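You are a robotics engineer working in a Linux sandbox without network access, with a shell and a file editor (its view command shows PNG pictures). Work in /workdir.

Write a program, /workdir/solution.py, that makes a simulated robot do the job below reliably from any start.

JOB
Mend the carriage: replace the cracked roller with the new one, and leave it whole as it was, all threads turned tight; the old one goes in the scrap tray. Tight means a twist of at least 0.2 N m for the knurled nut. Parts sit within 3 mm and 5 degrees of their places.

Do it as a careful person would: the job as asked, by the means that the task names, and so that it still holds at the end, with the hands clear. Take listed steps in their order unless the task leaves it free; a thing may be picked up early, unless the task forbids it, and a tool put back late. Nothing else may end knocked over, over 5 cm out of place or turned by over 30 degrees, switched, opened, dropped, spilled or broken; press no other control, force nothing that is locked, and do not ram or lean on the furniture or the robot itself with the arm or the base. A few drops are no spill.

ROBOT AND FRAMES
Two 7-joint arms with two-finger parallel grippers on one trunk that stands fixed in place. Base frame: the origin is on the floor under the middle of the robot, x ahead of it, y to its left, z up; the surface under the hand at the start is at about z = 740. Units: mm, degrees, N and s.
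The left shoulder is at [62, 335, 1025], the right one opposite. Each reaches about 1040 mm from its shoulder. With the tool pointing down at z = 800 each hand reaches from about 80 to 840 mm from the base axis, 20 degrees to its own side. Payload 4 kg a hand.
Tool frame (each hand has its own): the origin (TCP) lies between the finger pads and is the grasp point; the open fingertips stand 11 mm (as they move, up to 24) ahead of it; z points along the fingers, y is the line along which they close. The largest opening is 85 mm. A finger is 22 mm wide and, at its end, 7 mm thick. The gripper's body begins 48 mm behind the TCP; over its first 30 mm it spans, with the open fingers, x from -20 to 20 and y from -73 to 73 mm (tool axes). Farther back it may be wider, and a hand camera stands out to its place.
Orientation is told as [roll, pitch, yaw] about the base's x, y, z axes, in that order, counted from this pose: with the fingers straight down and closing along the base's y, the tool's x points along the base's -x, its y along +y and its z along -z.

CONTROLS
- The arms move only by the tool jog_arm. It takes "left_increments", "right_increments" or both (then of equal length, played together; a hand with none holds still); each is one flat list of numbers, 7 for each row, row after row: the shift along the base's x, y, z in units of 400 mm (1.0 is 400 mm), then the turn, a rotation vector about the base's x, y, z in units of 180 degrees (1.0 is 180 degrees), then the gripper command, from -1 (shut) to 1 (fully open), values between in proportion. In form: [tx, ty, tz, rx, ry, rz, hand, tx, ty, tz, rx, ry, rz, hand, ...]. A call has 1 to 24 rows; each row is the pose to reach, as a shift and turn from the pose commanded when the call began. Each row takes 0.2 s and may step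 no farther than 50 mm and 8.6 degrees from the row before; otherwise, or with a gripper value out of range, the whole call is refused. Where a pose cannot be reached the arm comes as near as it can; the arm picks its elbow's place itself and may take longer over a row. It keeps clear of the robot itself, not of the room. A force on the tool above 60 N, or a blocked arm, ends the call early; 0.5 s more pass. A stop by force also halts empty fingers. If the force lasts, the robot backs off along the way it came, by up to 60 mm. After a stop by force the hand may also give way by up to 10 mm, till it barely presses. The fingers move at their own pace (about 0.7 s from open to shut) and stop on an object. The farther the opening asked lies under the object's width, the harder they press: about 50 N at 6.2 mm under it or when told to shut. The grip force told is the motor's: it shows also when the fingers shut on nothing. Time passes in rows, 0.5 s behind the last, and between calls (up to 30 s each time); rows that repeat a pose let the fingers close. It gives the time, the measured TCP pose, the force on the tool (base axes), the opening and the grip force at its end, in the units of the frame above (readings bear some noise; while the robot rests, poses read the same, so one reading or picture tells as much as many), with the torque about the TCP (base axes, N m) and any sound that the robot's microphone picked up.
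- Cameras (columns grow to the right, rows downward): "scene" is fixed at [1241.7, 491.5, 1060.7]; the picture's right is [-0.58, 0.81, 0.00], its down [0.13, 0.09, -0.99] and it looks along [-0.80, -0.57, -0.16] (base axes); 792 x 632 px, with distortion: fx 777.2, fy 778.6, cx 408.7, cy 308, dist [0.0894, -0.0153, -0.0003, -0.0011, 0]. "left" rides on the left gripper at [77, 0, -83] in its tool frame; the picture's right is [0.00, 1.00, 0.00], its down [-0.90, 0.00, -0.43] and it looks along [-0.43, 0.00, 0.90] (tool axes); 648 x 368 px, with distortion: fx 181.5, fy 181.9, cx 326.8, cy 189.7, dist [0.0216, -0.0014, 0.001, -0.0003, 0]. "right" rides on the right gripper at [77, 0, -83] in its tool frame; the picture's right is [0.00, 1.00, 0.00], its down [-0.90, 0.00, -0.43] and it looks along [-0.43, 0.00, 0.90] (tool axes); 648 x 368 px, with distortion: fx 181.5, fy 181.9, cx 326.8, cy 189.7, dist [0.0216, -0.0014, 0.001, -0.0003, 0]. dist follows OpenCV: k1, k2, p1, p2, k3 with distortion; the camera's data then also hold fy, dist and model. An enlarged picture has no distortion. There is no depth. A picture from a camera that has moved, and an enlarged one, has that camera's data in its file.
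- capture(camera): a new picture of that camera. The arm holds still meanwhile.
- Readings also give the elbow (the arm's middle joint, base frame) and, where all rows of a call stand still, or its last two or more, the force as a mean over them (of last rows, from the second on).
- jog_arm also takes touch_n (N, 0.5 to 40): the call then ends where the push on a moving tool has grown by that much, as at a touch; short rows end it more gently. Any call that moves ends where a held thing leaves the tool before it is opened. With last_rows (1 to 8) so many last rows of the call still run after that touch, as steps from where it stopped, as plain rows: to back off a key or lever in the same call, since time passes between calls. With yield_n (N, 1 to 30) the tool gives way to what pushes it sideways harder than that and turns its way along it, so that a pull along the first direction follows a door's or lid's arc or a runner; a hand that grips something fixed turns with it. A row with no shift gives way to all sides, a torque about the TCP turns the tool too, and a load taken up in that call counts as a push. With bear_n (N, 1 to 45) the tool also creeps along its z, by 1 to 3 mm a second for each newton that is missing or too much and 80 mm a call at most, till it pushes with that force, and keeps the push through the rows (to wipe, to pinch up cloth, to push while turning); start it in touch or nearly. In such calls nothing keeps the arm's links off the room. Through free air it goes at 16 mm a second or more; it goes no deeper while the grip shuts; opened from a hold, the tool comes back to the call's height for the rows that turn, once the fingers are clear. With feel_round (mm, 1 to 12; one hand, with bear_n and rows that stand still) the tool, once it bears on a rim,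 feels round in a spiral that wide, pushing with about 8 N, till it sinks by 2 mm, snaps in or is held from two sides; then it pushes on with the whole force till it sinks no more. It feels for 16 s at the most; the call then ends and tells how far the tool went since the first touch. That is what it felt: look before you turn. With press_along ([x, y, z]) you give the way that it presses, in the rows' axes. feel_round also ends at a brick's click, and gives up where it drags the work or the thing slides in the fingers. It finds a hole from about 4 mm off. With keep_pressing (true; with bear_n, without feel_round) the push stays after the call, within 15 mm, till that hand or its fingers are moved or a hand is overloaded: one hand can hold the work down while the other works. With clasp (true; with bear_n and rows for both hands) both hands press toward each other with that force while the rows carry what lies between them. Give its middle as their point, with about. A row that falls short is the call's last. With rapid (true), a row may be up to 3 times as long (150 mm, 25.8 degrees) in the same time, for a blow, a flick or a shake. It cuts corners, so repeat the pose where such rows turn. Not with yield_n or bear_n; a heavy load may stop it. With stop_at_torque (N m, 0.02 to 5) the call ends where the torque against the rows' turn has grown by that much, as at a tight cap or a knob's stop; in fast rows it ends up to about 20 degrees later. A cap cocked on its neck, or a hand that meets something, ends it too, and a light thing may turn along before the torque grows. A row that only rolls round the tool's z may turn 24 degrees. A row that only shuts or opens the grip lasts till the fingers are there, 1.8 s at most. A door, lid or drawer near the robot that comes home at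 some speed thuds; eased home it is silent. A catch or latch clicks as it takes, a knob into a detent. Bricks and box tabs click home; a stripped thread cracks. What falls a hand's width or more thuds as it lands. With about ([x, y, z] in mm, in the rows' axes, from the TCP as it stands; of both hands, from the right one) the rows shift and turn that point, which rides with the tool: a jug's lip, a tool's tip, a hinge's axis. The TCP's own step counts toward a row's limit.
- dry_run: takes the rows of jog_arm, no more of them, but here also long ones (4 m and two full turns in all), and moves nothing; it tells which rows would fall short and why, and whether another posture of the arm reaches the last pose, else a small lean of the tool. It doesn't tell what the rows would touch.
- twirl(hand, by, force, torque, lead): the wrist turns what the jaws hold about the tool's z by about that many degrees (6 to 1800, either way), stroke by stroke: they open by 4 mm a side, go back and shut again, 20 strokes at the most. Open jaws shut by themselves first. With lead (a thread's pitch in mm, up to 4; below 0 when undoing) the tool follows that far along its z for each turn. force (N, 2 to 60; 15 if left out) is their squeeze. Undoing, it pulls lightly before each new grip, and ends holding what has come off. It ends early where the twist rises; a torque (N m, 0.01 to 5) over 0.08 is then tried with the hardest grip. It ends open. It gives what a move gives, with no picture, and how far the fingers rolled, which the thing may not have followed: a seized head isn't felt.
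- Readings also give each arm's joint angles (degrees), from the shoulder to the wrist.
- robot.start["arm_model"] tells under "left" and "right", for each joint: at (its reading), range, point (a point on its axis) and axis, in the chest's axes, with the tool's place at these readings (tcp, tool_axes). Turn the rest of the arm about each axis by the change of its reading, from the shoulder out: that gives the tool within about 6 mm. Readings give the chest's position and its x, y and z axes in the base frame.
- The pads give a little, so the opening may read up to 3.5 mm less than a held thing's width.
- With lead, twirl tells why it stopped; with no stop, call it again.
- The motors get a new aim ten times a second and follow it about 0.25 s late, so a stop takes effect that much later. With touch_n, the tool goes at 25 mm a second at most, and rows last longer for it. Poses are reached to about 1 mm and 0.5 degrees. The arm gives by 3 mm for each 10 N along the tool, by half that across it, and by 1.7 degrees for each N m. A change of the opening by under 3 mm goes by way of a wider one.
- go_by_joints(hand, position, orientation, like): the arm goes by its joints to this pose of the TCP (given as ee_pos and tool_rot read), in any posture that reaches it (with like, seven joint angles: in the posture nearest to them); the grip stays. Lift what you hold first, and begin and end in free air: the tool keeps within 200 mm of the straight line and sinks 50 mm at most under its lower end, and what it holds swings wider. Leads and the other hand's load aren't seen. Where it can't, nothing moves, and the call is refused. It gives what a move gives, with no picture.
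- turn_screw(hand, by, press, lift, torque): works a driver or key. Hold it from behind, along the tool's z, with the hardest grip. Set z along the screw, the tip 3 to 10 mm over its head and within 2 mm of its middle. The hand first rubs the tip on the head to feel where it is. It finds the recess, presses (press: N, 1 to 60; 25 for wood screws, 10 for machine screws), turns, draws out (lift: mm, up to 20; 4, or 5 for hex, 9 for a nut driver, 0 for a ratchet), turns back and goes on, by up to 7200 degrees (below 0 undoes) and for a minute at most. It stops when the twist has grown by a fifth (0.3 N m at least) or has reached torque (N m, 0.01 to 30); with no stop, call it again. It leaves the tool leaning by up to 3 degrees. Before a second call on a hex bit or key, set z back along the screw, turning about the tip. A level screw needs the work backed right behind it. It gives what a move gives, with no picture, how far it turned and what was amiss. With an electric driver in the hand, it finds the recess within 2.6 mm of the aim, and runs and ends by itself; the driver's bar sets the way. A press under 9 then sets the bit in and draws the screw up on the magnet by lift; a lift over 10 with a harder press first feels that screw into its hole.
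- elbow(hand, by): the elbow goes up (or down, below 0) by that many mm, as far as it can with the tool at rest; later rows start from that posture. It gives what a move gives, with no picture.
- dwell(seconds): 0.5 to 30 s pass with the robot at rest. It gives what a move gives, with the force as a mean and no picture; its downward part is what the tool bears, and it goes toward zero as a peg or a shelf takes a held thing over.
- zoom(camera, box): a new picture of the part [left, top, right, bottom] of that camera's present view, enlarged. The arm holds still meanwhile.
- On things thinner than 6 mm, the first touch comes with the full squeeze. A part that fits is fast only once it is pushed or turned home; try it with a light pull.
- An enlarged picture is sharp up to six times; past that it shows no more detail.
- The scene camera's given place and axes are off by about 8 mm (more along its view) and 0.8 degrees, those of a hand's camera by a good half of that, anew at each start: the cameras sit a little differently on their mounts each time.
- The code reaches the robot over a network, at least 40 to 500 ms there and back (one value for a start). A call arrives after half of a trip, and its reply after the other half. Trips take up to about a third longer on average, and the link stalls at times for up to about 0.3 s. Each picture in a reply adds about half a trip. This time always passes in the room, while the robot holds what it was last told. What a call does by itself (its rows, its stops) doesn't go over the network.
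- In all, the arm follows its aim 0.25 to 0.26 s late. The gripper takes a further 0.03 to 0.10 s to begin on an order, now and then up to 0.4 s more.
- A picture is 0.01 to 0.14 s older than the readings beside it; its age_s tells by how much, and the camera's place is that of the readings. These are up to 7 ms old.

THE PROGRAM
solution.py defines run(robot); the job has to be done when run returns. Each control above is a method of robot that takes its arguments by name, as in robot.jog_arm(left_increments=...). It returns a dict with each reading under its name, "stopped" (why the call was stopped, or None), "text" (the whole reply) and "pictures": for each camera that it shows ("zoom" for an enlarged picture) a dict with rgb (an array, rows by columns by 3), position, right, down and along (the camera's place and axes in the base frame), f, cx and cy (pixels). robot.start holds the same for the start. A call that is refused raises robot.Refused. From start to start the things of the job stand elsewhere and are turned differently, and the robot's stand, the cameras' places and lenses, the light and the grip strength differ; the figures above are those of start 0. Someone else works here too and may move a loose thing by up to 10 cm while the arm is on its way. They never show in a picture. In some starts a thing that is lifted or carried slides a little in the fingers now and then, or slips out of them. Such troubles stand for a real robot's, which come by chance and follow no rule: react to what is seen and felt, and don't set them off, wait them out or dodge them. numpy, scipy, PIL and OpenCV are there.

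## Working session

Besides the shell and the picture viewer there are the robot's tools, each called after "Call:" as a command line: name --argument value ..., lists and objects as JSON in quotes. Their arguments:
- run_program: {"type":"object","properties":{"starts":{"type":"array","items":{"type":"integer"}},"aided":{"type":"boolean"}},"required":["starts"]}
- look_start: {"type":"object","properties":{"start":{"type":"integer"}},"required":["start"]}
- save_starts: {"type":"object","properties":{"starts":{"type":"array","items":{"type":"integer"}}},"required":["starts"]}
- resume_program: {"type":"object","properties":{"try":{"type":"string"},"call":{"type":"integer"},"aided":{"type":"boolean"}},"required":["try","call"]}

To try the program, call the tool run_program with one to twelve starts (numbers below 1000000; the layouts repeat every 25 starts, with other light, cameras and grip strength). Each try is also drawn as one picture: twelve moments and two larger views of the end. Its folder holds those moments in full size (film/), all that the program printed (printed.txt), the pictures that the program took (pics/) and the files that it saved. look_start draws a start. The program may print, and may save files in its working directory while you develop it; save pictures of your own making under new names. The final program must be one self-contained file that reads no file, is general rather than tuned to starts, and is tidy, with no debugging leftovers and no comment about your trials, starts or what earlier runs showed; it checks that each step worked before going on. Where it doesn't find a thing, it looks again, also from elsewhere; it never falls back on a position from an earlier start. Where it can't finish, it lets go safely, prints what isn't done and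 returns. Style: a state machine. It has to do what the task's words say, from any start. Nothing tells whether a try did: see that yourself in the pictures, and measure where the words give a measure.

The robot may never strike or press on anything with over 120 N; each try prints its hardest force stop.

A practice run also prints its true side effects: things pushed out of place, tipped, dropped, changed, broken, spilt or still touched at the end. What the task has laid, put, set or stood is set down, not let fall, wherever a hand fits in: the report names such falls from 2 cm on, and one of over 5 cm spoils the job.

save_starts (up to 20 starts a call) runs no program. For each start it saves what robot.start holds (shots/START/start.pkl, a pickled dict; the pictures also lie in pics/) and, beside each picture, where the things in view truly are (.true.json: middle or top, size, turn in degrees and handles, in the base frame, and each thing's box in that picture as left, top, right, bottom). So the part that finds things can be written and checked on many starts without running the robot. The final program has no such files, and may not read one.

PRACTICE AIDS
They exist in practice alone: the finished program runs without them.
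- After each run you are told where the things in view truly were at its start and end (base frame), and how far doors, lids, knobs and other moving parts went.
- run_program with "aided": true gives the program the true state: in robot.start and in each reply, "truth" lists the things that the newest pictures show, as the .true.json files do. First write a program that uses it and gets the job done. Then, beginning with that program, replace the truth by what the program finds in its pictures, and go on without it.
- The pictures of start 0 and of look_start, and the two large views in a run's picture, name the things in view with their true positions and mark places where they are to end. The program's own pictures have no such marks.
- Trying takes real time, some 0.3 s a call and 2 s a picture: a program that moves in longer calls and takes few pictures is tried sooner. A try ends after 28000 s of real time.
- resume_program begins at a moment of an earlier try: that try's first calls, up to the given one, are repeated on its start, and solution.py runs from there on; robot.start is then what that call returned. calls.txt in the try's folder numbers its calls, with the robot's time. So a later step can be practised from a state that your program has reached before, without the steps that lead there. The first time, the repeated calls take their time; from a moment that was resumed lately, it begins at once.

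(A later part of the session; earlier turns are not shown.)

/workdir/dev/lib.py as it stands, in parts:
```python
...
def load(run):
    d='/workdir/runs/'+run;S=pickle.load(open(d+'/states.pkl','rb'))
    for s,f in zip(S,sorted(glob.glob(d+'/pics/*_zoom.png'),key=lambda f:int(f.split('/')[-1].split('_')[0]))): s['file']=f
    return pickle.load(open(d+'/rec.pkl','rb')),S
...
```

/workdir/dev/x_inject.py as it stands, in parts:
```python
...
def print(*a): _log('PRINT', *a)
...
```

Call:
run_program --starts '[77,79,80,107,85,156,158,159]' --aided true

```text
start 77: the program ran to its end; ended at 1582 s after 756 calls; force stops 0; side effects: none; picture: runs/022_start77/film.png
truly, at the start (base frame, mm): roller middle [759.0, 66.0, 747.0], turned -43.0 degrees; brass collar middle [668.0, -30.0, 789.0], turned -180.0 degrees; roller middle [572.0, -30.0, 775.0], turned -180.0 degrees; brass collar middle [572.0, -30.0, 789.0], turned -180.0 degrees; roller middle [668.0, -84.0, 775.0], turned -180.0 degrees; brass collar middle [668.0, -84.0, 789.0], turned -180.0 degrees; roller middle [572.0, -84.0, 775.0], turned -180.0 degrees; brass collar middle [572.0, -84.0, 789.0], turned -180.0 degrees; carriage cover middle [620.0, -57.0, 804.0], turned -180.0 degrees; belt clamp middle [620.0, -57.0, 817.0], turned -180.0 degrees; knurled nut middle [647.0, -57.0, 830.0], turned -180.0 degrees; thread cap middle [647.0, -57.0, 852.0], turned -180.0 degrees; knurled nut middle [593.0, -57.0, 830.0], turned -180.0 degrees; thread cap middle [593.0, -57.0, 852.0], turned -180.0 degrees; cracked roller middle [668.0, -30.0, 775.0], turned -180.0 degrees; scrap tray top [441.0, 35.0, 744.0], turned -177.0 degrees
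truly, at the end (base frame, mm): roller middle [668.0, -30.0, 775.0], turned 127.0 degrees; brass collar middle [668.0, -30.0, 789.0], turned -128.0 degrees; roller middle [572.0, -30.0, 775.0], turned -180.0 degrees; brass collar middle [572.0, -30.0, 789.0], turned -180.0 degrees; roller middle [668.0, -84.0, 775.0], turned -180.0 degrees; brass collar middle [668.0, -84.0, 789.0], turned -180.0 degrees; roller middle [572.0, -84.0, 775.0], turned -180.0 degrees; brass collar middle [572.0, -84.0, 789.0], turned -180.0 degrees; carriage cover middle [620.0, -57.0, 804.0], turned -180.0 degrees; belt clamp middle [620.0, -57.0, 817.0], turned 180.0 degrees; knurled nut middle [647.0, -57.0, 830.0], turned 45.0 degrees; thread cap middle [647.0, -57.0, 852.0], turned 177.0 degrees; knurled nut middle [593.0, -57.0, 830.0], turned 90.0 degrees; thread cap middle [593.0, -57.0, 852.0], turned 162.0 degrees; cracked roller middle [439.0, 35.0, 751.0], turned -137.0 degrees; scrap tray top [440.0, 35.0, 744.0], turned -177.0 degrees

start 79: the program ran to its end; ended at 2607 s after 1264 calls; force stops 0; side effects: carriage cap on the floor; picture: runs/022_start79/film.png
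truly, at the start (base frame, mm): roller middle [697.0, -228.0, 747.0], turned -79.0 degrees; brass collar middle [668.0, -80.0, 789.0], turned -180.0 degrees; roller middle [572.0, -80.0, 775.0], turned -180.0 degrees; brass collar middle [572.0, -80.0, 789.0], turned -180.0 degrees; roller middle [668.0, -134.0, 775.0], turned -180.0 degrees; brass collar middle [668.0, -134.0, 789.0], turned -180.0 degrees; roller middle [572.0, -134.0, 775.0], turned -180.0 degrees; brass collar middle [572.0, -134.0, 789.0], turned -180.0 degrees; carriage cover middle [620.0, -107.0, 804.0], turned -180.0 degrees; belt clamp middle [620.0, -107.0, 817.0], turned -180.0 degrees; knurled nut middle [647.0, -107.0, 830.0], turned -180.0 degrees; thread cap middle [647.0, -107.0, 852.0], turned -180.0 degrees; knurled nut middle [593.0, -107.0, 830.0], turned -180.0 degrees; thread cap middle [593.0, -107.0, 852.0], turned -180.0 degrees; cracked roller middle [668.0, -80.0, 775.0], turned -180.0 degrees; scrap tray top [447.0, -190.0, 744.0], turned -154.0 degrees
truly, at the end (base frame, mm): roller middle [668.0, -80.0, 775.0], turned -165.0 degrees; brass collar middle [668.0, -80.0, 789.0], turned 130.0 degrees; roller middle [572.0, -80.0, 775.0], turned -173.0 degrees; brass collar middle [572.0, -80.0, 789.0], turned -176.0 degrees; roller middle [668.0, -134.0, 775.0], turned -180.0 degrees; roller middle [572.0, -134.0, 775.0], turned -180.0 degrees; brass collar middle [572.0, -134.0, 789.0], turned -180.0 degrees; carriage cover middle [620.0, -107.0, 804.0], turned 180.0 degrees; belt clamp middle [620.0, -106.0, 817.0], turned -180.0 degrees; knurled nut middle [647.0, -107.0, 830.0], turned 78.0 degrees; knurled nut middle [593.0, -107.0, 830.0], turned 164.0 degrees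; thread cap middle [593.0, -107.0, 852.0], turned -151.0 degrees; cracked roller middle [446.0, -190.0, 751.0], turned 132.0 degrees; scrap tray top [447.0, -190.0, 744.0], turned -154.0 degrees; leaflet middle [535.0, -407.0, 873.0], turned -178.0 degrees; scrap tray middle [447.0, -190.0, 755.0], turned -154.0 degrees
lost thread cap

start 80: the program ran to its end; ended at 2560 s after 1308 calls; force stops 0; side effects: none; picture: runs/022_start80/film.png
truly, at the start (base frame, mm): roller middle [620.0, 90.0, 747.0], turned -63.0 degrees; brass collar middle [668.0, -30.0, 789.0], turned -180.0 degrees; roller middle [572.0, -30.0, 775.0], turned -180.0 degrees; brass collar middle [572.0, -30.0, 789.0], turned -180.0 degrees; roller middle [668.0, -84.0, 775.0], turned -180.0 degrees; brass collar middle [668.0, -84.0, 789.0], turned -180.0 degrees; roller middle [572.0, -84.0, 775.0], turned -180.0 degrees; brass collar middle [572.0, -84.0, 789.0], turned -180.0 degrees; carriage cover middle [620.0, -57.0, 804.0], turned -180.0 degrees; belt clamp middle [620.0, -57.0, 817.0], turned -180.0 degrees; knurled nut middle [647.0, -57.0, 830.0], turned -180.0 degrees; thread cap middle [647.0, -57.0, 852.0], turned -180.0 degrees; knurled nut middle [593.0, -57.0, 830.0], turned -180.0 degrees; thread cap middle [593.0, -57.0, 852.0], turned -180.0 degrees; cracked roller middle [668.0, -30.0, 775.0], turned -180.0 degrees; scrap tray top [406.0, -47.0, 744.0], turned 166.0 degrees
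truly, at the end (base frame, mm): roller middle [668.0, -30.0, 775.0], turned -163.0 degrees; brass collar middle [668.0, -30.0, 789.0], turned 11.0 degrees; roller middle [572.0, -30.0, 775.0], turned -180.0 degrees; brass collar middle [572.0, -30.0, 789.0], turned -180.0 degrees; roller middle [668.0, -84.0, 775.0], turned -180.0 degrees; brass collar middle [668.0, -84.0, 789.0], turned -180.0 degrees; roller middle [572.0, -84.0, 775.0], turned -180.0 degrees; brass collar middle [572.0, -84.0, 789.0], turned -180.0 degrees; carriage cover middle [620.0, -56.0, 804.0], turned -180.0 degrees; belt clamp middle [620.0, -56.0, 817.0], turned 180.0 degrees; knurled nut middle [647.0, -57.0, 830.0], turned 123.0 degrees; thread cap middle [647.0, -57.0, 852.0], turned 171.0 degrees; knurled nut middle [593.0, -57.0, 830.0], turned 168.0 degrees; thread cap middle [593.0, -57.0, 852.0], turned 143.0 degrees; cracked roller middle [407.0, -47.0, 751.0], turned -165.0 degrees; scrap tray top [406.0, -47.0, 744.0], turned 166.0 degrees

start 107: the program ran to its end; ended at 2646 s after 1255 calls; force stops 0; side effects: none; picture: runs/022_start107/film.png
truly, at the start (base frame, mm): roller middle [486.0, 18.0, 747.0], turned 72.0 degrees; brass collar middle [668.0, -130.0, 789.0], turned 180.0 degrees; roller middle [572.0, -130.0, 775.0], turned -180.0 degrees; brass collar middle [572.0, -130.0, 789.0], turned 180.0 degrees; roller middle [668.0, -184.0, 775.0], turned -180.0 degrees; brass collar middle [668.0, -184.0, 789.0], turned 180.0 degrees; roller middle [572.0, -184.0, 775.0], turned -180.0 degrees; brass collar middle [572.0, -184.0, 789.0], turned 180.0 degrees; carriage cover middle [620.0, -157.0, 804.0], turned -180.0 degrees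; belt clamp middle [620.0, -157.0, 817.0], turned -180.0 degrees; knurled nut middle [647.0, -157.0, 830.0], turned -180.0 degrees; thread cap middle [647.0, -157.0, 852.0], turned -180.0 degrees; knurled nut middle [593.0, -157.0, 830.0], turned 180.0 degrees; thread cap middle [593.0, -157.0, 852.0], turned -180.0 degrees; cracked roller middle [668.0, -130.0, 775.0], turned -180.0 degrees; scrap tray top [306.0, -176.0, 744.0], turned 145.0 degrees
truly, at the end (base frame, mm): roller middle [668.0, -130.0, 775.0], turned -28.0 degrees; brass collar middle [668.0, -130.0, 789.0], turned -179.0 degrees; roller middle [572.0, -130.0, 775.0], turned -180.0 degrees; brass collar middle [572.0, -130.0, 789.0], turned 180.0 degrees; roller middle [668.0, -184.0, 775.0], turned -180.0 degrees; brass collar middle [668.0, -184.0, 789.0], turned 180.0 degrees; roller middle [572.0, -184.0, 775.0], turned -180.0 degrees; brass collar middle [572.0, -184.0, 789.0], turned 180.0 degrees; carriage cover middle [620.0, -157.0, 804.0], turned 180.0 degrees; belt clamp middle [620.0, -157.0, 817.0], turned 180.0 degrees; knurled nut middle [647.0, -157.0, 830.0], turned -116.0 degrees; thread cap middle [647.0, -157.0, 852.0], turned -53.0 degrees; knurled nut middle [593.0, -157.0, 830.0], turned 2.0 degrees; thread cap middle [593.0, -157.0, 852.0], turned 47.0 degrees; cracked roller middle [306.0, -176.0, 751.0], turned -176.0 degrees; scrap tray top [306.0, -176.0, 744.0], turned 145.0 degrees

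start 85: the program ran to its end; ended at 1966 s after 962 calls; force stops 0; side effects: none; picture: runs/022_start85/film.png
truly, at the start (base frame, mm): roller middle [551.0, -173.0, 747.0], turned -80.0 degrees; brass collar middle [668.0, -80.0, 789.0], turned 180.0 degrees; roller middle [572.0, -80.0, 775.0], turned -180.0 degrees; brass collar middle [572.0, -80.0, 789.0], turned 180.0 degrees; roller middle [668.0, -134.0, 775.0], turned -180.0 degrees; brass collar middle [668.0, -134.0, 789.0], turned 180.0 degrees; roller middle [572.0, -134.0, 775.0], turned -180.0 degrees; brass collar middle [572.0, -134.0, 789.0], turned 180.0 degrees; carriage cover middle [620.0, -107.0, 804.0], turned -180.0 degrees; belt clamp middle [620.0, -107.0, 817.0], turned -180.0 degrees; knurled nut middle [647.0, -107.0, 830.0], turned -180.0 degrees; thread cap middle [647.0, -107.0, 852.0], turned -180.0 degrees; knurled nut middle [593.0, -107.0, 830.0], turned 180.0 degrees; thread cap middle [593.0, -107.0, 852.0], turned -180.0 degrees; cracked roller middle [668.0, -80.0, 775.0], turned -180.0 degrees; scrap tray top [427.0, -150.0, 744.0], turned -158.0 degrees
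truly, at the end (base frame, mm): roller middle [668.0, -80.0, 775.0], turned 115.0 degrees; brass collar middle [668.0, -80.0, 789.0], turned -173.0 degrees; roller middle [572.0, -80.0, 775.0], turned -180.0 degrees; brass collar middle [572.0, -80.0, 789.0], turned 180.0 degrees; roller middle [668.0, -134.0, 775.0], turned -180.0 degrees; brass collar middle [668.0, -134.0, 789.0], turned 180.0 degrees; roller middle [572.0, -134.0, 775.0], turned -180.0 degrees; brass collar middle [572.0, -134.0, 789.0], turned 180.0 degrees; carriage cover middle [620.0, -107.0, 804.0], turned 180.0 degrees; belt clamp middle [620.0, -107.0, 817.0], turned 179.0 degrees; knurled nut middle [647.0, -107.0, 830.0], turned 45.0 degrees; thread cap middle [647.0, -107.0, 852.0], turned 172.0 degrees; knurled nut middle [593.0, -107.0, 830.0], turned 22.0 degrees; thread cap middle [593.0, -107.0, 852.0], turned 141.0 degrees; cracked roller middle [428.0, -150.0, 751.0], turned -119.0 degrees; scrap tray top [427.0, -150.0, 744.0], turned -158.0 degrees

start 156: the program ran to its end; ended at 1960 s after 903 calls; force stops 0; side effects: none; picture: runs/022_start156/film.png
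truly, at the start (base frame, mm): roller middle [787.0, 0.0, 747.0], turned -80.0 degrees; brass collar middle [718.0, -130.0, 789.0], turned -180.0 degrees; roller middle [622.0, -130.0, 775.0], turned -180.0 degrees; brass collar middle [622.0, -130.0, 789.0], turned -180.0 degrees; roller middle [718.0, -184.0, 775.0], turned -180.0 degrees; brass collar middle [718.0, -184.0, 789.0], turned -180.0 degrees; roller middle [622.0, -184.0, 775.0], turned -180.0 degrees; brass collar middle [622.0, -184.0, 789.0], turned -180.0 degrees; carriage cover middle [670.0, -157.0, 804.0], turned -180.0 degrees; belt clamp middle [670.0, -157.0, 817.0], turned -180.0 degrees; knurled nut middle [697.0, -157.0, 830.0], turned -180.0 degrees; thread cap middle [697.0, -157.0, 852.0], turned -180.0 degrees; knurled nut middle [643.0, -157.0, 830.0], turned -180.0 degrees; thread cap middle [643.0, -157.0, 852.0], turned -180.0 degrees; cracked roller middle [718.0, -130.0, 775.0], turned -180.0 degrees; scrap tray top [377.0, -158.0, 744.0], turned 170.0 degrees
truly, at the end (base frame, mm): roller middle [718.0, -129.0, 775.0], turned 89.0 degrees; brass collar middle [718.0, -129.0, 789.0], turned 83.0 degrees; roller middle [622.0, -130.0, 775.0], turned -180.0 degrees; brass collar middle [622.0, -130.0, 789.0], turned -180.0 degrees; roller middle [718.0, -184.0, 775.0], turned -180.0 degrees; brass collar middle [718.0, -184.0, 789.0], turned -180.0 degrees; roller middle [622.0, -184.0, 775.0], turned -180.0 degrees; brass collar middle [622.0, -184.0, 789.0], turned -180.0 degrees; carriage cover middle [671.0, -157.0, 804.0], turned 180.0 degrees; belt clamp middle [670.0, -157.0, 817.0], turned 180.0 degrees; knurled nut middle [697.0, -157.0, 830.0], turned 71.0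 degrees; thread cap middle [697.0, -157.0, 852.0], turned 179.0 degrees; knurled nut middle [643.0, -157.0, 830.0], turned -11.0 degrees; thread cap middle [643.0, -157.0, 852.0], turned -179.0 degrees; cracked roller middle [376.0, -159.0, 751.0], turned -160.0 degrees; scrap tray top [377.0, -158.0, 744.0], turned 170.0 degrees

start 158: the program ran to its end; ended at 2711 s after 1310 calls; force stops 0; side effects: none; picture: runs/022_start158/film.png
truly, at the start (base frame, mm): roller middle [656.0, -126.0, 747.0], turned 43.0 degrees; brass collar middle [668.0, -30.0, 789.0], turned -180.0 degrees; roller middle [572.0, -30.0, 775.0], turned -180.0 degrees; brass collar middle [572.0, -30.0, 789.0], turned -180.0 degrees; roller middle [668.0, -84.0, 775.0], turned -180.0 degrees; brass collar middle [668.0, -84.0, 789.0], turned -180.0 degrees; roller middle [572.0, -84.0, 775.0], turned -180.0 degrees; brass collar middle [572.0, -84.0, 789.0], turned -180.0 degrees; carriage cover middle [620.0, -57.0, 804.0], turned -180.0 degrees; belt clamp middle [620.0, -57.0, 817.0], turned -180.0 degrees; knurled nut middle [647.0, -57.0, 830.0], turned -180.0 degrees; thread cap middle [647.0, -57.0, 852.0], turned -180.0 degrees; knurled nut middle [593.0, -57.0, 830.0], turned -180.0 degrees; thread cap middle [593.0, -57.0, 852.0], turned -180.0 degrees; cracked roller middle [668.0, -30.0, 775.0], turned -180.0 degrees; scrap tray top [277.0, -108.0, 744.0], turned -178.0 degrees
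truly, at the end (base frame, mm): roller middle [668.0, -30.0, 775.0], turned 33.0 degrees; brass collar middle [668.0, -30.0, 789.0], turned -170.0 degrees; roller middle [572.0, -30.0, 775.0], turned -180.0 degrees; brass collar middle [572.0, -30.0, 789.0], turned -180.0 degrees; roller middle [668.0, -84.0, 775.0], turned -180.0 degrees; brass collar middle [668.0, -84.0, 789.0], turned -180.0 degrees; roller middle [572.0, -84.0, 775.0], turned -180.0 degrees; brass collar middle [572.0, -84.0, 789.0], turned -180.0 degrees; carriage cover middle [620.0, -57.0, 804.0], turned 180.0 degrees; belt clamp middle [620.0, -57.0, 817.0], turned 180.0 degrees; knurled nut middle [647.0, -57.0, 830.0], turned -5.0 degrees; knurled nut middle [477.0, -36.0, 748.0], turned -11.0 degrees; thread cap middle [593.0, -57.0, 852.0], turned -100.0 degrees; cracked roller middle [277.0, -108.0, 751.0], turned -115.0 degrees; scrap tray top [277.0, -108.0, 744.0], turned -178.0 degrees; scrap tray middle [277.0, -108.0, 755.0], turned -178.0 degrees
lost knurled nut
lost thread cap

start 159: the program ran to its end; ended at 1310 s after 653 calls; force stops 0; side effects: none; picture: runs/022_start159/film.png
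truly, at the start (base frame, mm): roller middle [906.0, 62.0, 747.0], turned 30.0 degrees; brass collar middle [718.0, -80.0, 789.0], turned -180.0 degrees; roller middle [622.0, -80.0, 775.0], turned -180.0 degrees; brass collar middle [622.0, -80.0, 789.0], turned -180.0 degrees; roller middle [718.0, -134.0, 775.0], turned -180.0 degrees; brass collar middle [718.0, -134.0, 789.0], turned -180.0 degrees; roller middle [622.0, -134.0, 775.0], turned -180.0 degrees; brass collar middle [622.0, -134.0, 789.0], turned -180.0 degrees; carriage cover middle [670.0, -107.0, 804.0], turned -180.0 degrees; belt clamp middle [670.0, -107.0, 817.0], turned -180.0 degrees; knurled nut middle [697.0, -107.0, 830.0], turned -180.0 degrees; thread cap middle [697.0, -107.0, 852.0], turned -180.0 degrees; knurled nut middle [643.0, -107.0, 830.0], turned -180.0 degrees; thread cap middle [643.0, -107.0, 852.0], turned -180.0 degrees; cracked roller middle [718.0, -80.0, 775.0], turned -180.0 degrees; scrap tray top [421.0, -155.0, 744.0], turned 172.0 degrees
truly, at the end (base frame, mm): roller middle [718.0, -79.0, 775.0], turned -160.0 degrees; brass collar middle [718.0, -79.0, 789.0], turned -138.0 degrees; roller middle [622.0, -80.0, 775.0], turned -180.0 degrees; brass collar middle [622.0, -80.0, 789.0], turned -180.0 degrees; roller middle [718.0, -134.0, 775.0], turned -180.0 degrees; brass collar middle [718.0, -134.0, 789.0], turned -180.0 degrees; roller middle [622.0, -134.0, 775.0], turned -180.0 degrees; brass collar middle [622.0, -134.0, 789.0], turned -180.0 degrees; carriage cover middle [671.0, -107.0, 804.0], turned 180.0 degrees; belt clamp middle [671.0, -106.0, 817.0], turned 180.0 degrees; knurled nut middle [697.0, -107.0, 830.0], turned 46.0 degrees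; thread cap middle [697.0, -107.0, 852.0], turned 171.0 degrees; knurled nut middle [643.0, -107.0, 830.0], turned 89.0 degrees; thread cap middle [643.0, -107.0, 852.0], turned -179.0 degrees; cracked roller middle [421.0, -154.0, 751.0], turned -148.0 degrees; scrap tray top [421.0, -155.0, 744.0], turned 172.0 degrees
```

```bash
cd /workdir; for s in 77 79 80 107 85 156 158 159; do echo == $s; grep -E "^ *[0-9.]* *(DROP|LAND|SAVED|LOST|PRINT)" runs/022_start$s/log.txt | cut -c1-150; done | head -190
```

```text
== 77
DROP thread cap TABLE from [-26.9  83.  130.3]
PRINT park: injected
LAND thread cap [-31.  84.   8.] tilt 0
SAVED thread cap setbacks 1 took 52
DROP thread cap TABLE from [26.7 90.2 49.7]
PRINT park: injected
LAND thread cap [-10. 110.   8.] tilt 0
SAVED thread cap setbacks 1 took 49
DROP belt clamp TABLE from [-87.5  69.   75.7]
PRINT park: injected
LAND belt clamp [-69.  85.   5.] tilt 180
SAVED belt clamp setbacks 1 took 50
DROP brass collar TABLE from [59.5 41.1 74.2]
PRINT park: injected
LAND brass collar [126. 105.   7.] tilt 0
SAVED brass collar setbacks 1 took 50
PRINT grasp: the new roller is not where it was
DROP brass collar SEAT from [-14.4 140.5  41.2]
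PRINT park: injected
LAND brass collar [ -2. 138.   7.] tilt 0
SAVED brass collar setbacks 1 took 88
DROP thread cap SEAT from [-27.   90.   43.4]
PRINT offer: injected
LAND thread cap [-27.  83.   8.] tilt 0
SAVED thread cap setbacks 1 took 85
PRINT The carriage is mended; the cracked roller is in the scrap tray.
== 79
DROP thread cap TABLE from [-27.   89.1 113.5]
PRINT park: injected
LAND thread cap [-26.8  90.3   8. ] tilt 0
SAVED thread cap setbacks 1 took 51
DROP knurled nut TABLE from [-27.6  72.  136. ]
PRINT park: injected
LAND knurled nut [-16.8  79.3  13. ] tilt 90
PRINT grasp: the knurled nut is not where it was
SAVED knurled nut setbacks 5 took 257
DROP knurled nut TABLE from [26.2 90.  80.6]
PRINT park: injected
LAND knurled nut [19.2 76.3 13. ] tilt 90
SAVED knurled nut setbacks 3 took 168
DROP cover TABLE from [-43.8 210.3  39.4]
PRINT park: injected
LAND cover [-43.8 208.3   8. ] tilt 0
SAVED cover setbacks 1 took 67
DROP brass collar TABLE from [ 20.4 135.7  42.2]
PRINT park: injected
LAND brass collar [ 29.2 121.3   7. ] tilt 0
SAVED brass collar setbacks 1 took 48
DROP cracked roller TRAY from [91.7 82.5 43.8]
PRINT scrap: injected
LAND cracked roller [103.2  75.3   7. ] tilt 0
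SAVED cracked roller setbacks 1 took 107
DROP new roller SEAT from [  87.2 -105.    44.4]
PRINT offer: injected
LAND new roller [  83.2 -116.7    7. ] tilt 0
SAVED new roller setbacks 1 took 95
DROP brass collar SEAT from [48. 27. 79.]
PRINT offer: injected
LAND brass collar [-33.8  50.3   7. ] tilt 180
PRINT push_home: the brass collar does not go on
SAVED brass collar setbacks 2 took 201
DROP belt clamp SEAT from [  0.   18.  130.6]
PRINT offer: injected
LAND belt clamp [ 7.2 74.3  5. ] tilt 0
SAVED belt clamp setbacks 1 took 112
DROP knurled nut SEAT from [-157.   186.7   42.1]
PRINT offer: injected
LAND knurled nut [-150.8  184.3    8. ] tilt 0
SAVED knurled nut setbacks 1 took 212
DROP thread cap SEAT from [ 27.   36.  132.2]
PRINT offer: injected
LAND thread cap [ 683.2  947.3 -732. ] tilt 180
PRINT inventory: the thread cap is not in view
PRINT inventory: the thread cap is not in view
PRINT inventory: the thread cap is not in view
PRINT inventory: the thread cap is not in view
LOST thread cap
PRINT lost thread cap
PRINT The carriage is mended; the cracked roller is in the scrap tray.
== 80
DROP thread cap TABLE from [-214.1  106.2   42.6]
PRINT park: injected
LAND thread cap [-222.9  108.9    8. ] tilt 91
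SAVED thread cap setbacks 2 took 109
DROP thread cap TABLE from [27.  90.  78.3]
PRINT park: injected
LAND thread cap [ 13.1 105.9   8. ] tilt 180
SAVED thread cap setbacks 5 took 268
DROP knurled nut TABLE from [-41.1 100.9  43. ]
PRINT park: injected
LAND knurled nut [-4.9 53.9  8. ] tilt 180
SAVED knurled nut setbacks 4 took 231
DROP cracked roller TRAY from [-213.4    9.9   82.7]
PRINT scrap: injected
LAND cracked roller [-212.9    9.9   11. ] tilt 0
SAVED cracked roller setbacks 1 took 45
DROP brass collar SEAT from [94.2 84.2 81.4]
PRINT offer: injected
LAND brass collar [137.1 132.9  10. ] tilt 90
SAVED brass collar setbacks 3 took 200
DROP cover SEAT from [ -0.1  90.  137. ]
PRINT offer: injected
LAND cover [ 0.1 97.9  8. ] tilt 0
SAVED cover setbacks 1 took 100
DROP belt clamp SEAT from [-2.4 97.  43.6]
PRINT offer: injected
LAND belt clamp [ -6.9 103.9   5. ] tilt 0
SAVED belt clamp setbacks 1 took 80
DROP knurled nut SEAT from [-31.6  95.4  42.7]
PRINT offer: injected
LAND knurled nut [-48.9 112.9  13. ] tilt 90
SAVED knurled nut setbacks 3 took 364
DROP knurled nut SEAT from [-27.  -0. 129.]
PRINT offer: injected
LAND knurled nut [-27.9   2.9 114. ] tilt 27
SAVED knurled nut setbacks 2 took 287
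DROP thread cap SEAT from [-27.1  90.  137. ]
PRINT offer: injected
LAND thread cap [-21.9  96.9   8. ] tilt 0
SAVED thread cap setbacks 1 took 82
PRINT The carriage is mended; the cracked roller is in the scrap tray.
== 107
DROP thread cap TABLE from [-27.   82.7 130.4]
PRINT park: injected
LAND thread cap [-98.4  50.1   8. ] tilt 180
SAVED thread cap setbacks 3 took 189
DROP knurled nut TABLE from [-100.1   99.8   42.5]
PRINT park: injected
LAND knurled nut [-84.4  97.1   8. ] tilt 0
SAVED knurled nut setbacks 1 took 51
DROP knurled nut TABLE from [ 26.8  90.  137.9]
PRINT park: injected
LAND knurled nut [ 32.6 150.1   8. ] tilt 180
SAVED knurled nut setbacks 4 took 237
DROP cracked roller TRAY from [91.3 82.7 80.3]
PRINT scrap: injected
LAND cracked roller [95.6 81.1 10. ] tilt 11
SAVED cracked roller setbacks 2 took 164
PRINT offer: stopped in row 13 (right hand): the held thing left the tool; the commanded pose is now the measured one
PRINT recover: stopped in row 1 (right hand): the held thing left the tool; the commanded pose is now the measured one
DROP belt clamp SEAT from [-0.  90.  62.3]
PRINT offer: injected
LAND belt clamp [ 1.6 91.1  5. ] tilt 0
SAVED belt clamp setbacks 1 took 85
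DROP knurled nut SEAT from [ 27.   90.  129.5]
PRINT offer: injected
LAND knurled nut [36.6 50.1  8. ] tilt 180
SAVED knurled nut setbacks 6 took 468
DROP thread cap SEAT from [27.  90.  61.6]
PRINT offer: injected
LAND thread cap [ 46.6 116.1   8. ] tilt 180
PRINT park: stopped in row 15 (right hand): the held thing left the tool; the commanded pose is now the measured one
SAVED thread cap setbacks 6 took 362
PRINT The carriage is mended; the cracked roller is in the scrap tray.
== 85
DROP thread cap TABLE from [-40.5 122.6  42.8]
PRINT park: injected
LAND thread cap [-24.1 113.3   8. ] tilt 91
SAVED thread cap setbacks 4 took 212
DROP new roller SEAT from [91.3 80.3 43.7]
PRINT offer: injected
LAND new roller [87.9 82.3  7. ] tilt 0
SAVED new roller setbacks 1 took 93
DROP brass collar SEAT from [ 31.9 177.   43.4]
PRINT offer: injected
LAND brass collar [ 10.9 174.3   7. ] tilt 0
SAVED brass collar setbacks 1 took 120
DROP cover SEAT from [ 0.1 90.  78.6]
PRINT offer: injected
LAND cover [ 1.9 88.3  8. ] tilt 0
SAVED cover setbacks 1 took 100
DROP belt clamp SEAT from [  0.1  72.  135.4]
PRINT offer: injected
LAND belt clamp [-0.1 90.3  5. ] tilt 0
SAVED belt clamp setbacks 1 took 109
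DROP knurled nut SEAT from [-74.9 118.7  41.9]
PRINT offer: injected
LAND knurled nut [-90.1 131.3   8. ] tilt 0
SAVED knurled nut setbacks 1 took 237
DROP thread cap SEAT from [26.1 91.6 43.3]
PRINT offer: injected
LAND thread cap [22.9 93.3  8. ] tilt 0
SAVED thread cap setbacks 1 took 90
DROP thread cap SEAT from [-26.9  90.   61.8]
PRINT offer: injected
LAND thread cap [-26.1  85.3   8. ] tilt 0
SAVED thread cap setbacks 1 took 92
PRINT The carriage is mended; the cracked roller is in the scrap tray.
== 156
```

```bash
cd /workdir && for s in 156 158 159; do echo == $s; grep -E "^ *[0-9.]* *(DROP|LAND|SAVED|LOST|PRINT)" runs/022_start$s/log.txt | grep -v injected| cut -c1-150; done | head -190; grep -c DROP runs/022*/log.txt
```

```text
== 156
DROP knurled nut TABLE from [-63.2  93.   43.4]
LAND knurled nut [-47.6  91.7   8. ] tilt 0
SAVED knurled nut setbacks 1 took 53
DROP belt clamp TABLE from [-16.7 144.6  43. ]
LAND belt clamp [-14.6 135.7   5. ] tilt 0
SAVED belt clamp setbacks 1 took 53
DROP brass collar TABLE from [13.4 80.7 43.1]
LAND brass collar [12.4 79.7  7. ] tilt 0
SAVED brass collar setbacks 1 took 88
DROP brass collar SEAT from [61.8 82.  43.2]
LAND brass collar [65.4 71.7 10. ] tilt 90
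SAVED brass collar setbacks 3 took 244
DROP belt clamp SEAT from [-0.7 91.5 44. ]
LAND belt clamp [  0.4 106.7   5. ] tilt 0
SAVED belt clamp setbacks 1 took 90
DROP knurled nut SEAT from [-27.2  89.9  80.8]
LAND knurled nut [  1.4 109.7   8. ] tilt 180
SAVED knurled nut setbacks 3 took 353
PRINT The carriage is mended; the cracked roller is in the scrap tray.
== 158
DROP thread cap TABLE from [-26.9  90.7 113.6]
LAND thread cap [-20.3  99.    8. ] tilt 0
SAVED thread cap setbacks 1 took 54
DROP knurled nut TABLE from [-163.1   51.1   43.3]
LAND knurled nut [-142.3   20.     8. ] tilt 180
PRINT grasp: stopped in row 7 (right hand): the arm was blocked (upper arm on something outside); the commanded pose is now the measured one
PRINT recover: stopped in row 1 (right hand): the arm was blocked (upper arm on something outside); the commanded pose is now the measured one
PRINT recover: stopped in row 4 (right hand): the arm was blocked (forearm on something outside); the commanded pose is now the measured one
PRINT grasp: stopped in row 4 (right hand): the arm was blocked (upper arm on something outside); the commanded pose is now the measured one
PRINT grasp: stopped in row 12 (right hand): the arm was blocked (forearm on something outside); the commanded pose is now the measured one
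LOST knurled nut
PRINT lost knurled nut
PRINT lift: a pose was out of reach
PRINT recover: a pose was out of reach
PRINT recover: a pose was out of reach
DROP knurled nut TABLE from [ 27.2  85.2 122.8]
PRINT recover: a pose was out of reach
LAND knurled nut [ -42.3 -135.     8. ] tilt 0
SAVED knurled nut setbacks 2 took 112
DROP belt clamp TABLE from [  0.2  18.  123.8]
LAND belt clamp [-0.3  0.  77. ] tilt 0
SAVED belt clamp setbacks 1 took 100
DROP cracked roller TRAY from [-310.1  -28.5   43.7]
LAND cracked roller [-298.3  -22.    37. ] tilt 0
SAVED cracked roller setbacks 2 took 212
DROP cover SEAT from [ 0.  90.  78.6]
LAND cover [ 8.7 89.  19. ] tilt 11
SAVED cover setbacks 2 took 157
DROP belt clamp SEAT from [  0.   90.  118.4]
LAND belt clamp [ -1.3 112.    5. ] tilt 180
SAVED belt clamp setbacks 1 took 92
DROP thread cap SEAT from [ 27.    7.2 129.6]
LAND thread cap [ 246.7 -422.     8. ] tilt 91
PRINT inventory: the thread cap is not in view
PRINT inventory: the thread cap is not in view
PRINT inventory: the thread cap is not in view
PRINT inventory: the thread cap is not in view
LOST thread cap
PRINT lost thread cap
PRINT grasp: the fingers met something on their way to the thread cap
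DROP thread cap SEAT from [-101.4   55.3   43.3]
LAND thread cap [ 246.7 -422.     8. ] tilt 91
SAVED thread cap setbacks 4 took 282
PRINT The carriage is mended; the cracked roller is in the scrap tray.
== 159
DROP knurled nut TABLE from [-27.1  88.2 138.1]
LAND knurled nut [-26.9  94.3   8. ] tilt 0
SAVED knurled nut setbacks 1 took 44
DROP belt clamp TABLE from [-136.1  257.6   43.2]
LAND belt clamp [-131.9  255.3    5. ] tilt 0
SAVED belt clamp setbacks 1 took 48
DROP brass collar TABLE from [-64.6 148.   42.6]
LAND brass collar [-27.9 120.3   7. ] tilt 180
SAVED brass collar setbacks 1 took 43
DROP knurled nut SEAT from [-54.6 158.1  41.7]
LAND knurled nut [-54.9 174.3   8. ] tilt 0
SAVED knurled nut setbacks 1 took 204
PRINT The carriage is mended; the cracked roller is in the scrap tray.
runs/022_start107/log.txt:7
runs/022_start156/log.txt:6
runs/022_start158/log.txt:9
runs/022_start159/log.txt:4
runs/022_start77/log.txt:6
runs/022_start79/log.txt:11
runs/022_start80/log.txt:10
runs/022_start85/log.txt:8
```

```bash
cd /workdir && cat dev/show.sh; W=230 sh dev/show.sh 022_start158 "upper arm on something" 70 1 32
```

```text
# show.sh run pattern nlines [occurrence]
f=/workdir/runs/$1/log.txt
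n=$(grep -n -- "$2" $f | sed -n "${4:-1}p" | cut -d: -f1); b=${5:-0}
sed -n "$((n-b)),+$3p" $f | grep -v "dry_run every row" | sed "s/stopped in row/st/; s/(right hand): the force on the tool changed by as much as was asked.*li/TOUCH/; s/(right hand): the torque.*/TORQUE/; s/{'camera': 'right', 'box'//; s/jog_a //; s/'press_along': \[0, 0, -1\], //; s/  */ /g; s/\[ /[/g" | cut -c1-${W:-200}
 #174 t 387.5 [580.4 -21. 1050.6] [-0.1 0. -89.8] F [0.6 0. -0.5] w 85.3 0.1 
 #175 zoom 38
 #176 t 391.2 [620.3 -120.7 1050.9] [0.2 -0.1 -9.8] F [0.6 0. -0.2] w 85.3 0.2 
 #177 zoom 39
 #178 t 394.4 [480.9 109.7 1050. ] [-0.1 -0.2 -59.8] F [0.3 -0.3 0.2] w 85.3 0.1 
 #179 zoom 40
 #180 t 399.0 [379.9 -200.9 1049.9] [-0.2 0.2 -170. ] F [1.2 -0.8 -0.5] w 85.3 0.1 
 #181 zoom 41
 #182 t 403.5 [600.3 -200. 1050.3] [0. -0.1 90. ] F [-0.5 -0.4 0.1] w 85.3 0.0 
 #183 zoom 42
LAND knurled nut [-142.3 20. 8. ] tilt 180
STATE inventory knurled nut UNKNOWN TABLE
 #185 t 408.4 [450.4 -92.8 915.6] [-0.1 -0.1 60.2] F [-0.2 -0.2 -0.8] w 85.3 0.1 
 #186 zoom 43
 #188 t 412.6 [532.5 -71. 915.4] [0.2 0. 150.2] F [0.9 -0.3 0.6] w 85.3 0.1 
 #189 zoom 44
 #191 t 416.9 [510.2 12.1 915.4] [0. -0.1 -119.9] F [0.1 1.3 0.5] w 85.3 0.0 
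 #192 zoom 45
 #194 t 421.2 [428.1 -9.1 915.6] [0.1 -0.1 -30. ] F [-0.5 0. 0.1] w 85.3 0.1 
 #195 zoom 46
 ANY4 knurled nut [478.7 -37.7 748.2] yaw 6.4 lean 179.8 moved [-1.3 2.3 0.2] q 0.97 col 0.94 err [0.7 -0.7 0.2] -14.0 180
STATE choose knurled nut ASTRAY TABLE
STATE grasp knurled nut ASTRAY TABLE
 #197 t 439.4 [451.6 -33.1 915.8] [27.4 27.2 -102. ] F [0. -0.1 -1.1] w 37.9 0.0 
 #198 t 444.9 [467. -47.4 813.3] [0.5 58.5 -150.1] F [-0.5 -0.8 -0.3] w 37.9 0.1 ['the right upper arm leant on something, up to 26 N']
 #199 zoom 47
 FIT knurled nut [478.8 -37.5 748. ] yaw 7.0 lean 180.0 moved [0.1 0.3 0. ] q 0.98 col 0.84 err [0.8 -0.5 -0. ] -14.0 180
 #200 {'touch_n': 10} t 448.5 [473.5 -57. 810.9] [2. 59.6 -149.2] F [0.1 -0.2 -0.7] w 37.9 0.1 ['the right upper arm leant on something, up to 70 N', 'hardest press of base, trunk or arm so far: 69 N', 'stops so far: 1', 'st 7 (ri
PRINT grasp: st 7 (right hand): the arm was blocked (upper arm on something outside); the commanded pose is now the measured one
STATE recover knurled nut ASTRAY TABLE
 #201 t 449.8 [473.5 -56.9 810.8] [2. 59.6 -149.2] F [0. 0. -0.2] w 37.9 0.1 ['hardest press of base, trunk or arm so far: 69 N', 'stops so far: 1']
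 #202 t 450.9 [473.6 -56.9 810.8] [2. 59.6 -149.2] F [-0.2 0.5 -0.1] w 42.1 0.1 ['hardest press of base, trunk or arm so far: 69 N', 'stops so far: 1']
 #203 t 452.2 [476.1 -47.6 832.6] [3.9 61.4 -146.6] F [-0.1 0.2 -0.3] w 42.1 0.1 ['the right upper arm leant on something, up to 52 N', 'hardest press of base, trunk or arm so far: 69 N', 'stops so far: 2', 'st 1 (right hand): the
PRINT recover: st 1 (right hand): the arm was blocked (upper arm on something outside); the commanded pose is now the measured one
STATE recover knurled nut ASTRAY TABLE
 #204 t 453.6 [475.9 -47.4 832.6] [3.9 61.5 -146.5] F [0.6 0.3 -0.8] w 42.1 0.1 ['hardest press of base, trunk or arm so far: 69 N', 'stops so far: 2']
 #205 t 454.8 [475.8 -47.4 832.6] [3.9 61.5 -146.5] F [0.3 -0.4 0.7] w 45.9 0.0 ['the right upper arm leant on something, up to 4 N', 'hardest press of base, trunk or arm so far: 69 N', 'stops so far: 2']
 #206 t 457.0 [480.6 -43.4 872.3] [5.5 63.1 -144.6] F [1.1 -0.4 0.1] w 45.9 0.1 ['the right forearm leant on something, up to 55 N', 'hardest press of base, trunk or arm so far: 69 N', 'stops so far: 3', 'st 4 (right hand): the ar
PRINT recover: st 4 (right hand): the arm was blocked (forearm on something outside); the commanded pose is now the measured one
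STATE recover knurled nut ASTRAY TABLE
 #207 t 458.4 [480.6 -43.4 872.3] [5.6 63.1 -144.7] F [0.7 0.1 0.6] w 45.9 0.1 ['hardest press of base, trunk or arm so far: 69 N', 'stops so far: 3']
 #208 t 459.4 [480.6 -43.4 872.3] [5.6 63.1 -144.7] F [0. 0.5 0. ] w 50.3 0.1 ['hardest press of base, trunk or arm so far: 69 N', 'stops so far: 3']
 #209 t 461.6 [480.2 -43.1 901.5] [5.5 63.1 -144.7] F [-0.8 1.4 0.4] w 50.3 0.1 ['hardest press of base, trunk or arm so far: 69 N', 'stops so far: 3']
STATE choose knurled nut ASTRAY TABLE
STATE grasp knurled nut ASTRAY TABLE
 #211 t 464.9 [468.5 -46. 815.7] [1.1 59. -149.7] F [-0.2 -0.6 0.2] w 38.0 0.1 ['the right upper arm leant on something, up to 46 N', 'hardest press of base, trunk or arm so far: 69 N', 'stops so far: 3']
 #212 zoom 48
 FIT knurled nut [479.1 -37.4 748. ] yaw 6.1 lean 180.0 moved [0.3 0. 0. ] q 0.98 col 0.83 err [1.1 -0.4 -0. ] -14.0 180
 #213 {'touch_n': 10} t 467.8 [473.7 -47.9 814.9] [2.3 60.1 -148.8] F [-0.3 0.8 0.4] w 38.0 0.1 ['the right upper arm leant on something, up to 47 N', 'hardest press of base, trunk or arm so far: 69 N', 'stops so far: 4', 'st 4 (r
PRINT grasp: st 4 (right hand): the arm was blocked (upper arm on something outside); the commanded pose is now the measured one
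STATE recover knurled nut ASTRAY TABLE
 #214 t 469.3 [473.9 -48. 815. ] [2.3 60.1 -148.8] F [-0.3 0.9 0.1] w 38.0 0.0 ['hardest press of base, trunk or arm so far: 69 N', 'stops so far: 4']
 #215 t 470.8 [473.9 -48. 815. ] [2.3 60.1 -148.8] F [-1.3 -0.6 0.7] w 41.8 0.0 ['hardest press of base, trunk or arm so far: 69 N', 'stops so far: 4']
 #216 t 473.2 [474.5 -48.2 860. ] [2.3 60.1 -148.8] F [0. -0.4 0. ] w 41.8 0.1 ['hardest press of base, trunk or arm so far: 69 N', 'stops so far: 4']
STATE choose knurled nut ASTRAY TABLE
STATE grasp knurled nut ASTRAY TABLE
 #218 t 477.8 [470.9 -46.2 840.1] [2. 59.6 -148.8] F [0.9 0.2 1.3] w 38.1 0.2 ['the right forearm leant on something, up to 67 N', 'hardest press of base, trunk or arm so far: 69 N', 'stops so far: 5', 'st 12 (right hand): the arm
PRINT grasp: st 12 (right hand): the arm was blocked (forearm on something outside); the commanded pose is now the measured one
LOST knurled nut
PRINT lost knurled nut
STATE recover knurled nut SEAT TABLE
 #219 t 479.2 [471. -46.2 840.2] [1.9 59.6 -148.9] F [0.1 -0.7 -0.3] w 38.1 0.1 ['hardest press of base, trunk or arm so far: 69 N', 'stops so far: 5']
 #220 t 480.2 [471. -46.2 840.2] [1.9 59.6 -148.9] F [0.2 -0.2 0.4] w 42.3 0.0 ['hardest press of base, trunk or arm so far: 69 N', 'stops so far: 5']
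 #221 t 482.6 [470.6 -46.4 885.7] [1.9 59.6 -148.9] F [0.5 0.1 -0.2] w 42.3 0.1 ['hardest press of base, trunk or arm so far: 69 N', 'stops so far: 5']
```

```bash
cd /workdir && cat dev/lib.py | head -40; python3 - <<'EOF'
import pickle,numpy as np
np.set_printoptions(precision=0,suppress=True)
R=pickle.load(open('runs/022_start158/rec.pkl','rb'))
for i in list(range(184,226)):
    n,k,r=R[i]
    if 'right_elbow' in r: print(i+1,n,np.array(r['right_ee_pos']),np.array(r['right_tool_rot']),'elbow',np.array(r['right_elbow']),np.array(r['right_joint angles']))
EOF
ls runs/022_start158 runs/022_start158/film
```

```text
import glob,pickle,sys,time
for f in sorted(glob.glob('/workdir/src/[0-9]*.py')): exec(compile(open(f).read(),f,'exec'))
KINDS={'knurled nut':NUT,'belt clamp':CLAMP,'carriage cover':COVER,'brass collar':COLLAR,'cracked roller':OLD_ROLLER,'thread cap':CAP,'roller':ROLLER,'scrap tray':TRAY}
def corr(s):
    x=pickle.load(open('/workdir/dev/calib.pkl','rb'))[s];return make_pose(x[:3],turn(x[3:6],1))
def draw(v,kind,pose,txt=''):
    im=(v.rgb*(.6+.4*v.clear[...,None])).astype('u1');im[v.clear==0,2]+=40
    if pose is not None:
        for u in v.project(transform(pose,outline(kind,pose,v)[0])): cv2.circle(im,tuple(np.round(np.clip(u,-999,999)).astype(int)),1,(0,255,0),-1)
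    cv2.putText(im,txt,(3,18),0,.65,(255,0,255),2);return im
def mont(ims,cols=4,w=480):
    ims=[cv2.resize(i,(w,int(w*ims[0].shape[0]/ims[0].shape[1])),interpolation=cv2.INTER_AREA) for i in ims]
    while len(ims)%cols: ims.append(ims[0]*0)
    cv2.imwrite('/tmp/a.png',np.vstack([np.hstack(ims[k:k+cols]) for k in range(0,len(ims),cols)])[...,::-1])
np.set_printoptions(suppress=True,linewidth=200,precision=2)
BYNAME={k.name:k for k in KINDS.values()};TN={k.name:n for n,k in KINDS.items()}
def load(run):
    d='/workdir/runs/'+run;S=pickle.load(open(d+'/states.pkl','rb'))
    for s,f in zip(S,sorted(glob.glob(d+'/pics/*_zoom.png'),key=lambda f:int(f.split('/')[-1].split('_')[0]))): s['file']=f
    return pickle.load(open(d+'/rec.pkl','rb')),S
def view_of(R,s):
    p=dict(R[s['i']][2]['pictures']['zoom']);p['rgb']=cv2.imread(s['file'])[...,::-1]
    v=View(p,s['mount'],s['corr'])
    return v.without([transform(v.tool,b) for b in hand_blocks(s['opening'])],.6)
def truth_of(R,s,kind,p):
    c=[t for t in R[s['i']][2]['truth'] if t['name']==TN[kind.name]]
    return min(c,key=lambda t:np.linalg.norm(t['centre']-p)) if c else None
def surveys(run):
    """groups of look_round views"""
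    R,S=load(run);G=[];last=-9
    for s in S:
        if s['by']=='look_round':
            if s['n']!=last+1 or len(G[-1])==7: G.append([])
            G[-1].append(s);last=s['n']
    return R,S,G
def job_at(R,s,views=()):
    j=Repair.__new__(Repair);j.carriage=s['carriage'];j.table=TableMap(j.carriage[2,3]);j.views=list(views)
    j.parts=[Part(BYNAME[n],seat,pose,Place[pl]) for n,seat,pose,pl in s['parts']];j.tray=j.parts[0];j.cover=next(p for p in j.parts if p.kind is COVER);j.old_roller=j.parts[-2];j.held=s['held']
    j.plan=[(j.parts[s['part']],Place.TABLE)];j.setbacks=Counter()
    class Rb:
186 jog_arm [450. -93. 916.] [-0. -0. 60.] elbow [ 175. -116. 1370.] [  64.   34.   51.   97.  -29.   63. -124.]
189 jog_arm [532. -71. 915.] [  0.   0. 150.] elbow [ 258. -152. 1348.] [ 43.  39.  26.  79. -17.  67. -45.]
192 jog_arm [510.  12. 915.] [   0.   -0. -120.] elbow [ 279. -163. 1342.] [38. 41.  2. 72. -2. 68. 24.]
195 jog_arm [428.  -9. 916.] [  0.  -0. -30.] elbow [ 264. -229. 1376.] [ 28.  33. -21.  89.  13.  60.  98.]
198 jog_arm [452. -33. 916.] [  27.   27. -102.] elbow [ 131. -212. 1421.] [ 61.  19.  24. 129.  12.  -4.  18.]
199 jog_arm [467. -47. 813.] [   0.   58. -150.] elbow [ 475. -345. 1093.] [ -1.  82. -62. 144. -21. -98.  57.]
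201 jog_arm [474. -57. 811.] [   2.   60. -149.] elbow [ 477. -351. 1093.] [ -2.  82. -59. 145. -18. -98.  56.]
202 jog_arm [474. -57. 811.] [   2.   60. -149.] elbow [ 477. -351. 1093.] [ -2.  82. -59. 145. -18. -98.  56.]
203 jog_arm [474. -57. 811.] [   2.   60. -149.] elbow [ 477. -351. 1093.] [ -2.  82. -59. 145. -18. -98.  56.]
204 jog_arm [476. -48. 833.] [   4.   61. -147.] elbow [ 480. -372. 1042.] [  -4.   88.  -70.  145.  -18. -103.   69.]
205 jog_arm [476. -47. 833.] [   4.   62. -146.] elbow [ 479. -371. 1043.] [  -4.   88.  -70.  145.  -18. -103.   69.]
206 jog_arm [476. -47. 833.] [   4.   62. -146.] elbow [ 479. -371. 1043.] [  -4.   88.  -70.  145.  -18. -103.   69.]
207 jog_arm [481. -43. 872.] [   6.   63. -145.] elbow [ 477. -381. 1031.] [  -6.   90.  -82.  145.  -23. -106.   79.]
208 jog_arm [481. -43. 872.] [   6.   63. -145.] elbow [ 477. -381. 1031.] [  -6.   90.  -82.  145.  -23. -106.   79.]
209 jog_arm [481. -43. 872.] [   6.   63. -145.] elbow [ 477. -381. 1031.] [  -6.   90.  -82.  145.  -23. -106.   79.]
210 jog_arm [480. -43. 902.] [   6.   63. -145.] elbow [ 474. -383. 1083.] [  -6.   83.  -84.  145.  -30. -103.   75.]
212 jog_arm [468. -46. 816.] [   1.   59. -150.] elbow [ 477. -367. 1030.] [  -4.   90.  -70.  144.  -20. -103.   69.]
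214 jog_arm [474. -48. 815.] [   2.   60. -149.] elbow [ 480. -362. 1054.] [  -3.   87.  -66.  144.  -18. -102.   65.]
215 jog_arm [474. -48. 815.] [   2.   60. -149.] elbow [ 480. -362. 1054.] [  -3.   87.  -66.  144.  -18. -102.   65.]
216 jog_arm [474. -48. 815.] [   2.   60. -149.] elbow [ 480. -362. 1054.] [  -3.   87.  -66.  144.  -18. -102.   65.]
217 jog_arm [474. -48. 860.] [   2.   60. -149.] elbow [ 472. -368. 1102.] [ -4.  80. -73. 145. -28. -99.  65.]
219 jog_arm [471. -46. 840.] [   2.   60. -149.] elbow [ 478. -373. 1038.] [  -4.   89.  -76.  145.  -24. -104.   72.]
220 jog_arm [471. -46. 840.] [   2.   60. -149.] elbow [ 478. -373. 1038.] [  -4.   89.  -76.  145.  -24. -104.   72.]
221 jog_arm [471. -46. 840.] [   2.   60. -149.] elbow [ 478. -373. 1038.] [  -4.   89.  -76.  145.  -24. -104.   72.]
222 jog_arm [471. -46. 886.] [   2.   60. -149.] elbow [ 470. -376. 1100.] [  -5.   81.  -83.  145.  -34. -101.   70.]
224 jog_arm [648. -57. 894.] [  -0.   -0. -150.] elbow [ 465. -301. 1135.] [   5.   76.  -92.   47. -100. -101.  157.]
225 jog_arm [647. -58. 868.] [  -0.   -0. -150.] elbow [ 466. -310. 1122.] [  4.  77. -91.  49. -99. -99. 156.]
226 jog_arm [648. -57. 850.] [   0.   -0. -150.] elbow [ 470. -313. 1114.] [  4.  79. -90.  51. -99. -97. 155.]
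runs/022_start158:
calls.txt
film
film.png
log.txt
pics
printed.txt
rec.pkl
solution.py
states.pkl

runs/022_start158/film:
00_0s.png
01_56s.png
02_147s.png
03_247s.png
04_391s.png
05_609s.png
06_947s.png
07_1170s.png
08_1440s.png
09_1776s.png
10_2428s.png
11_2711s.png
```

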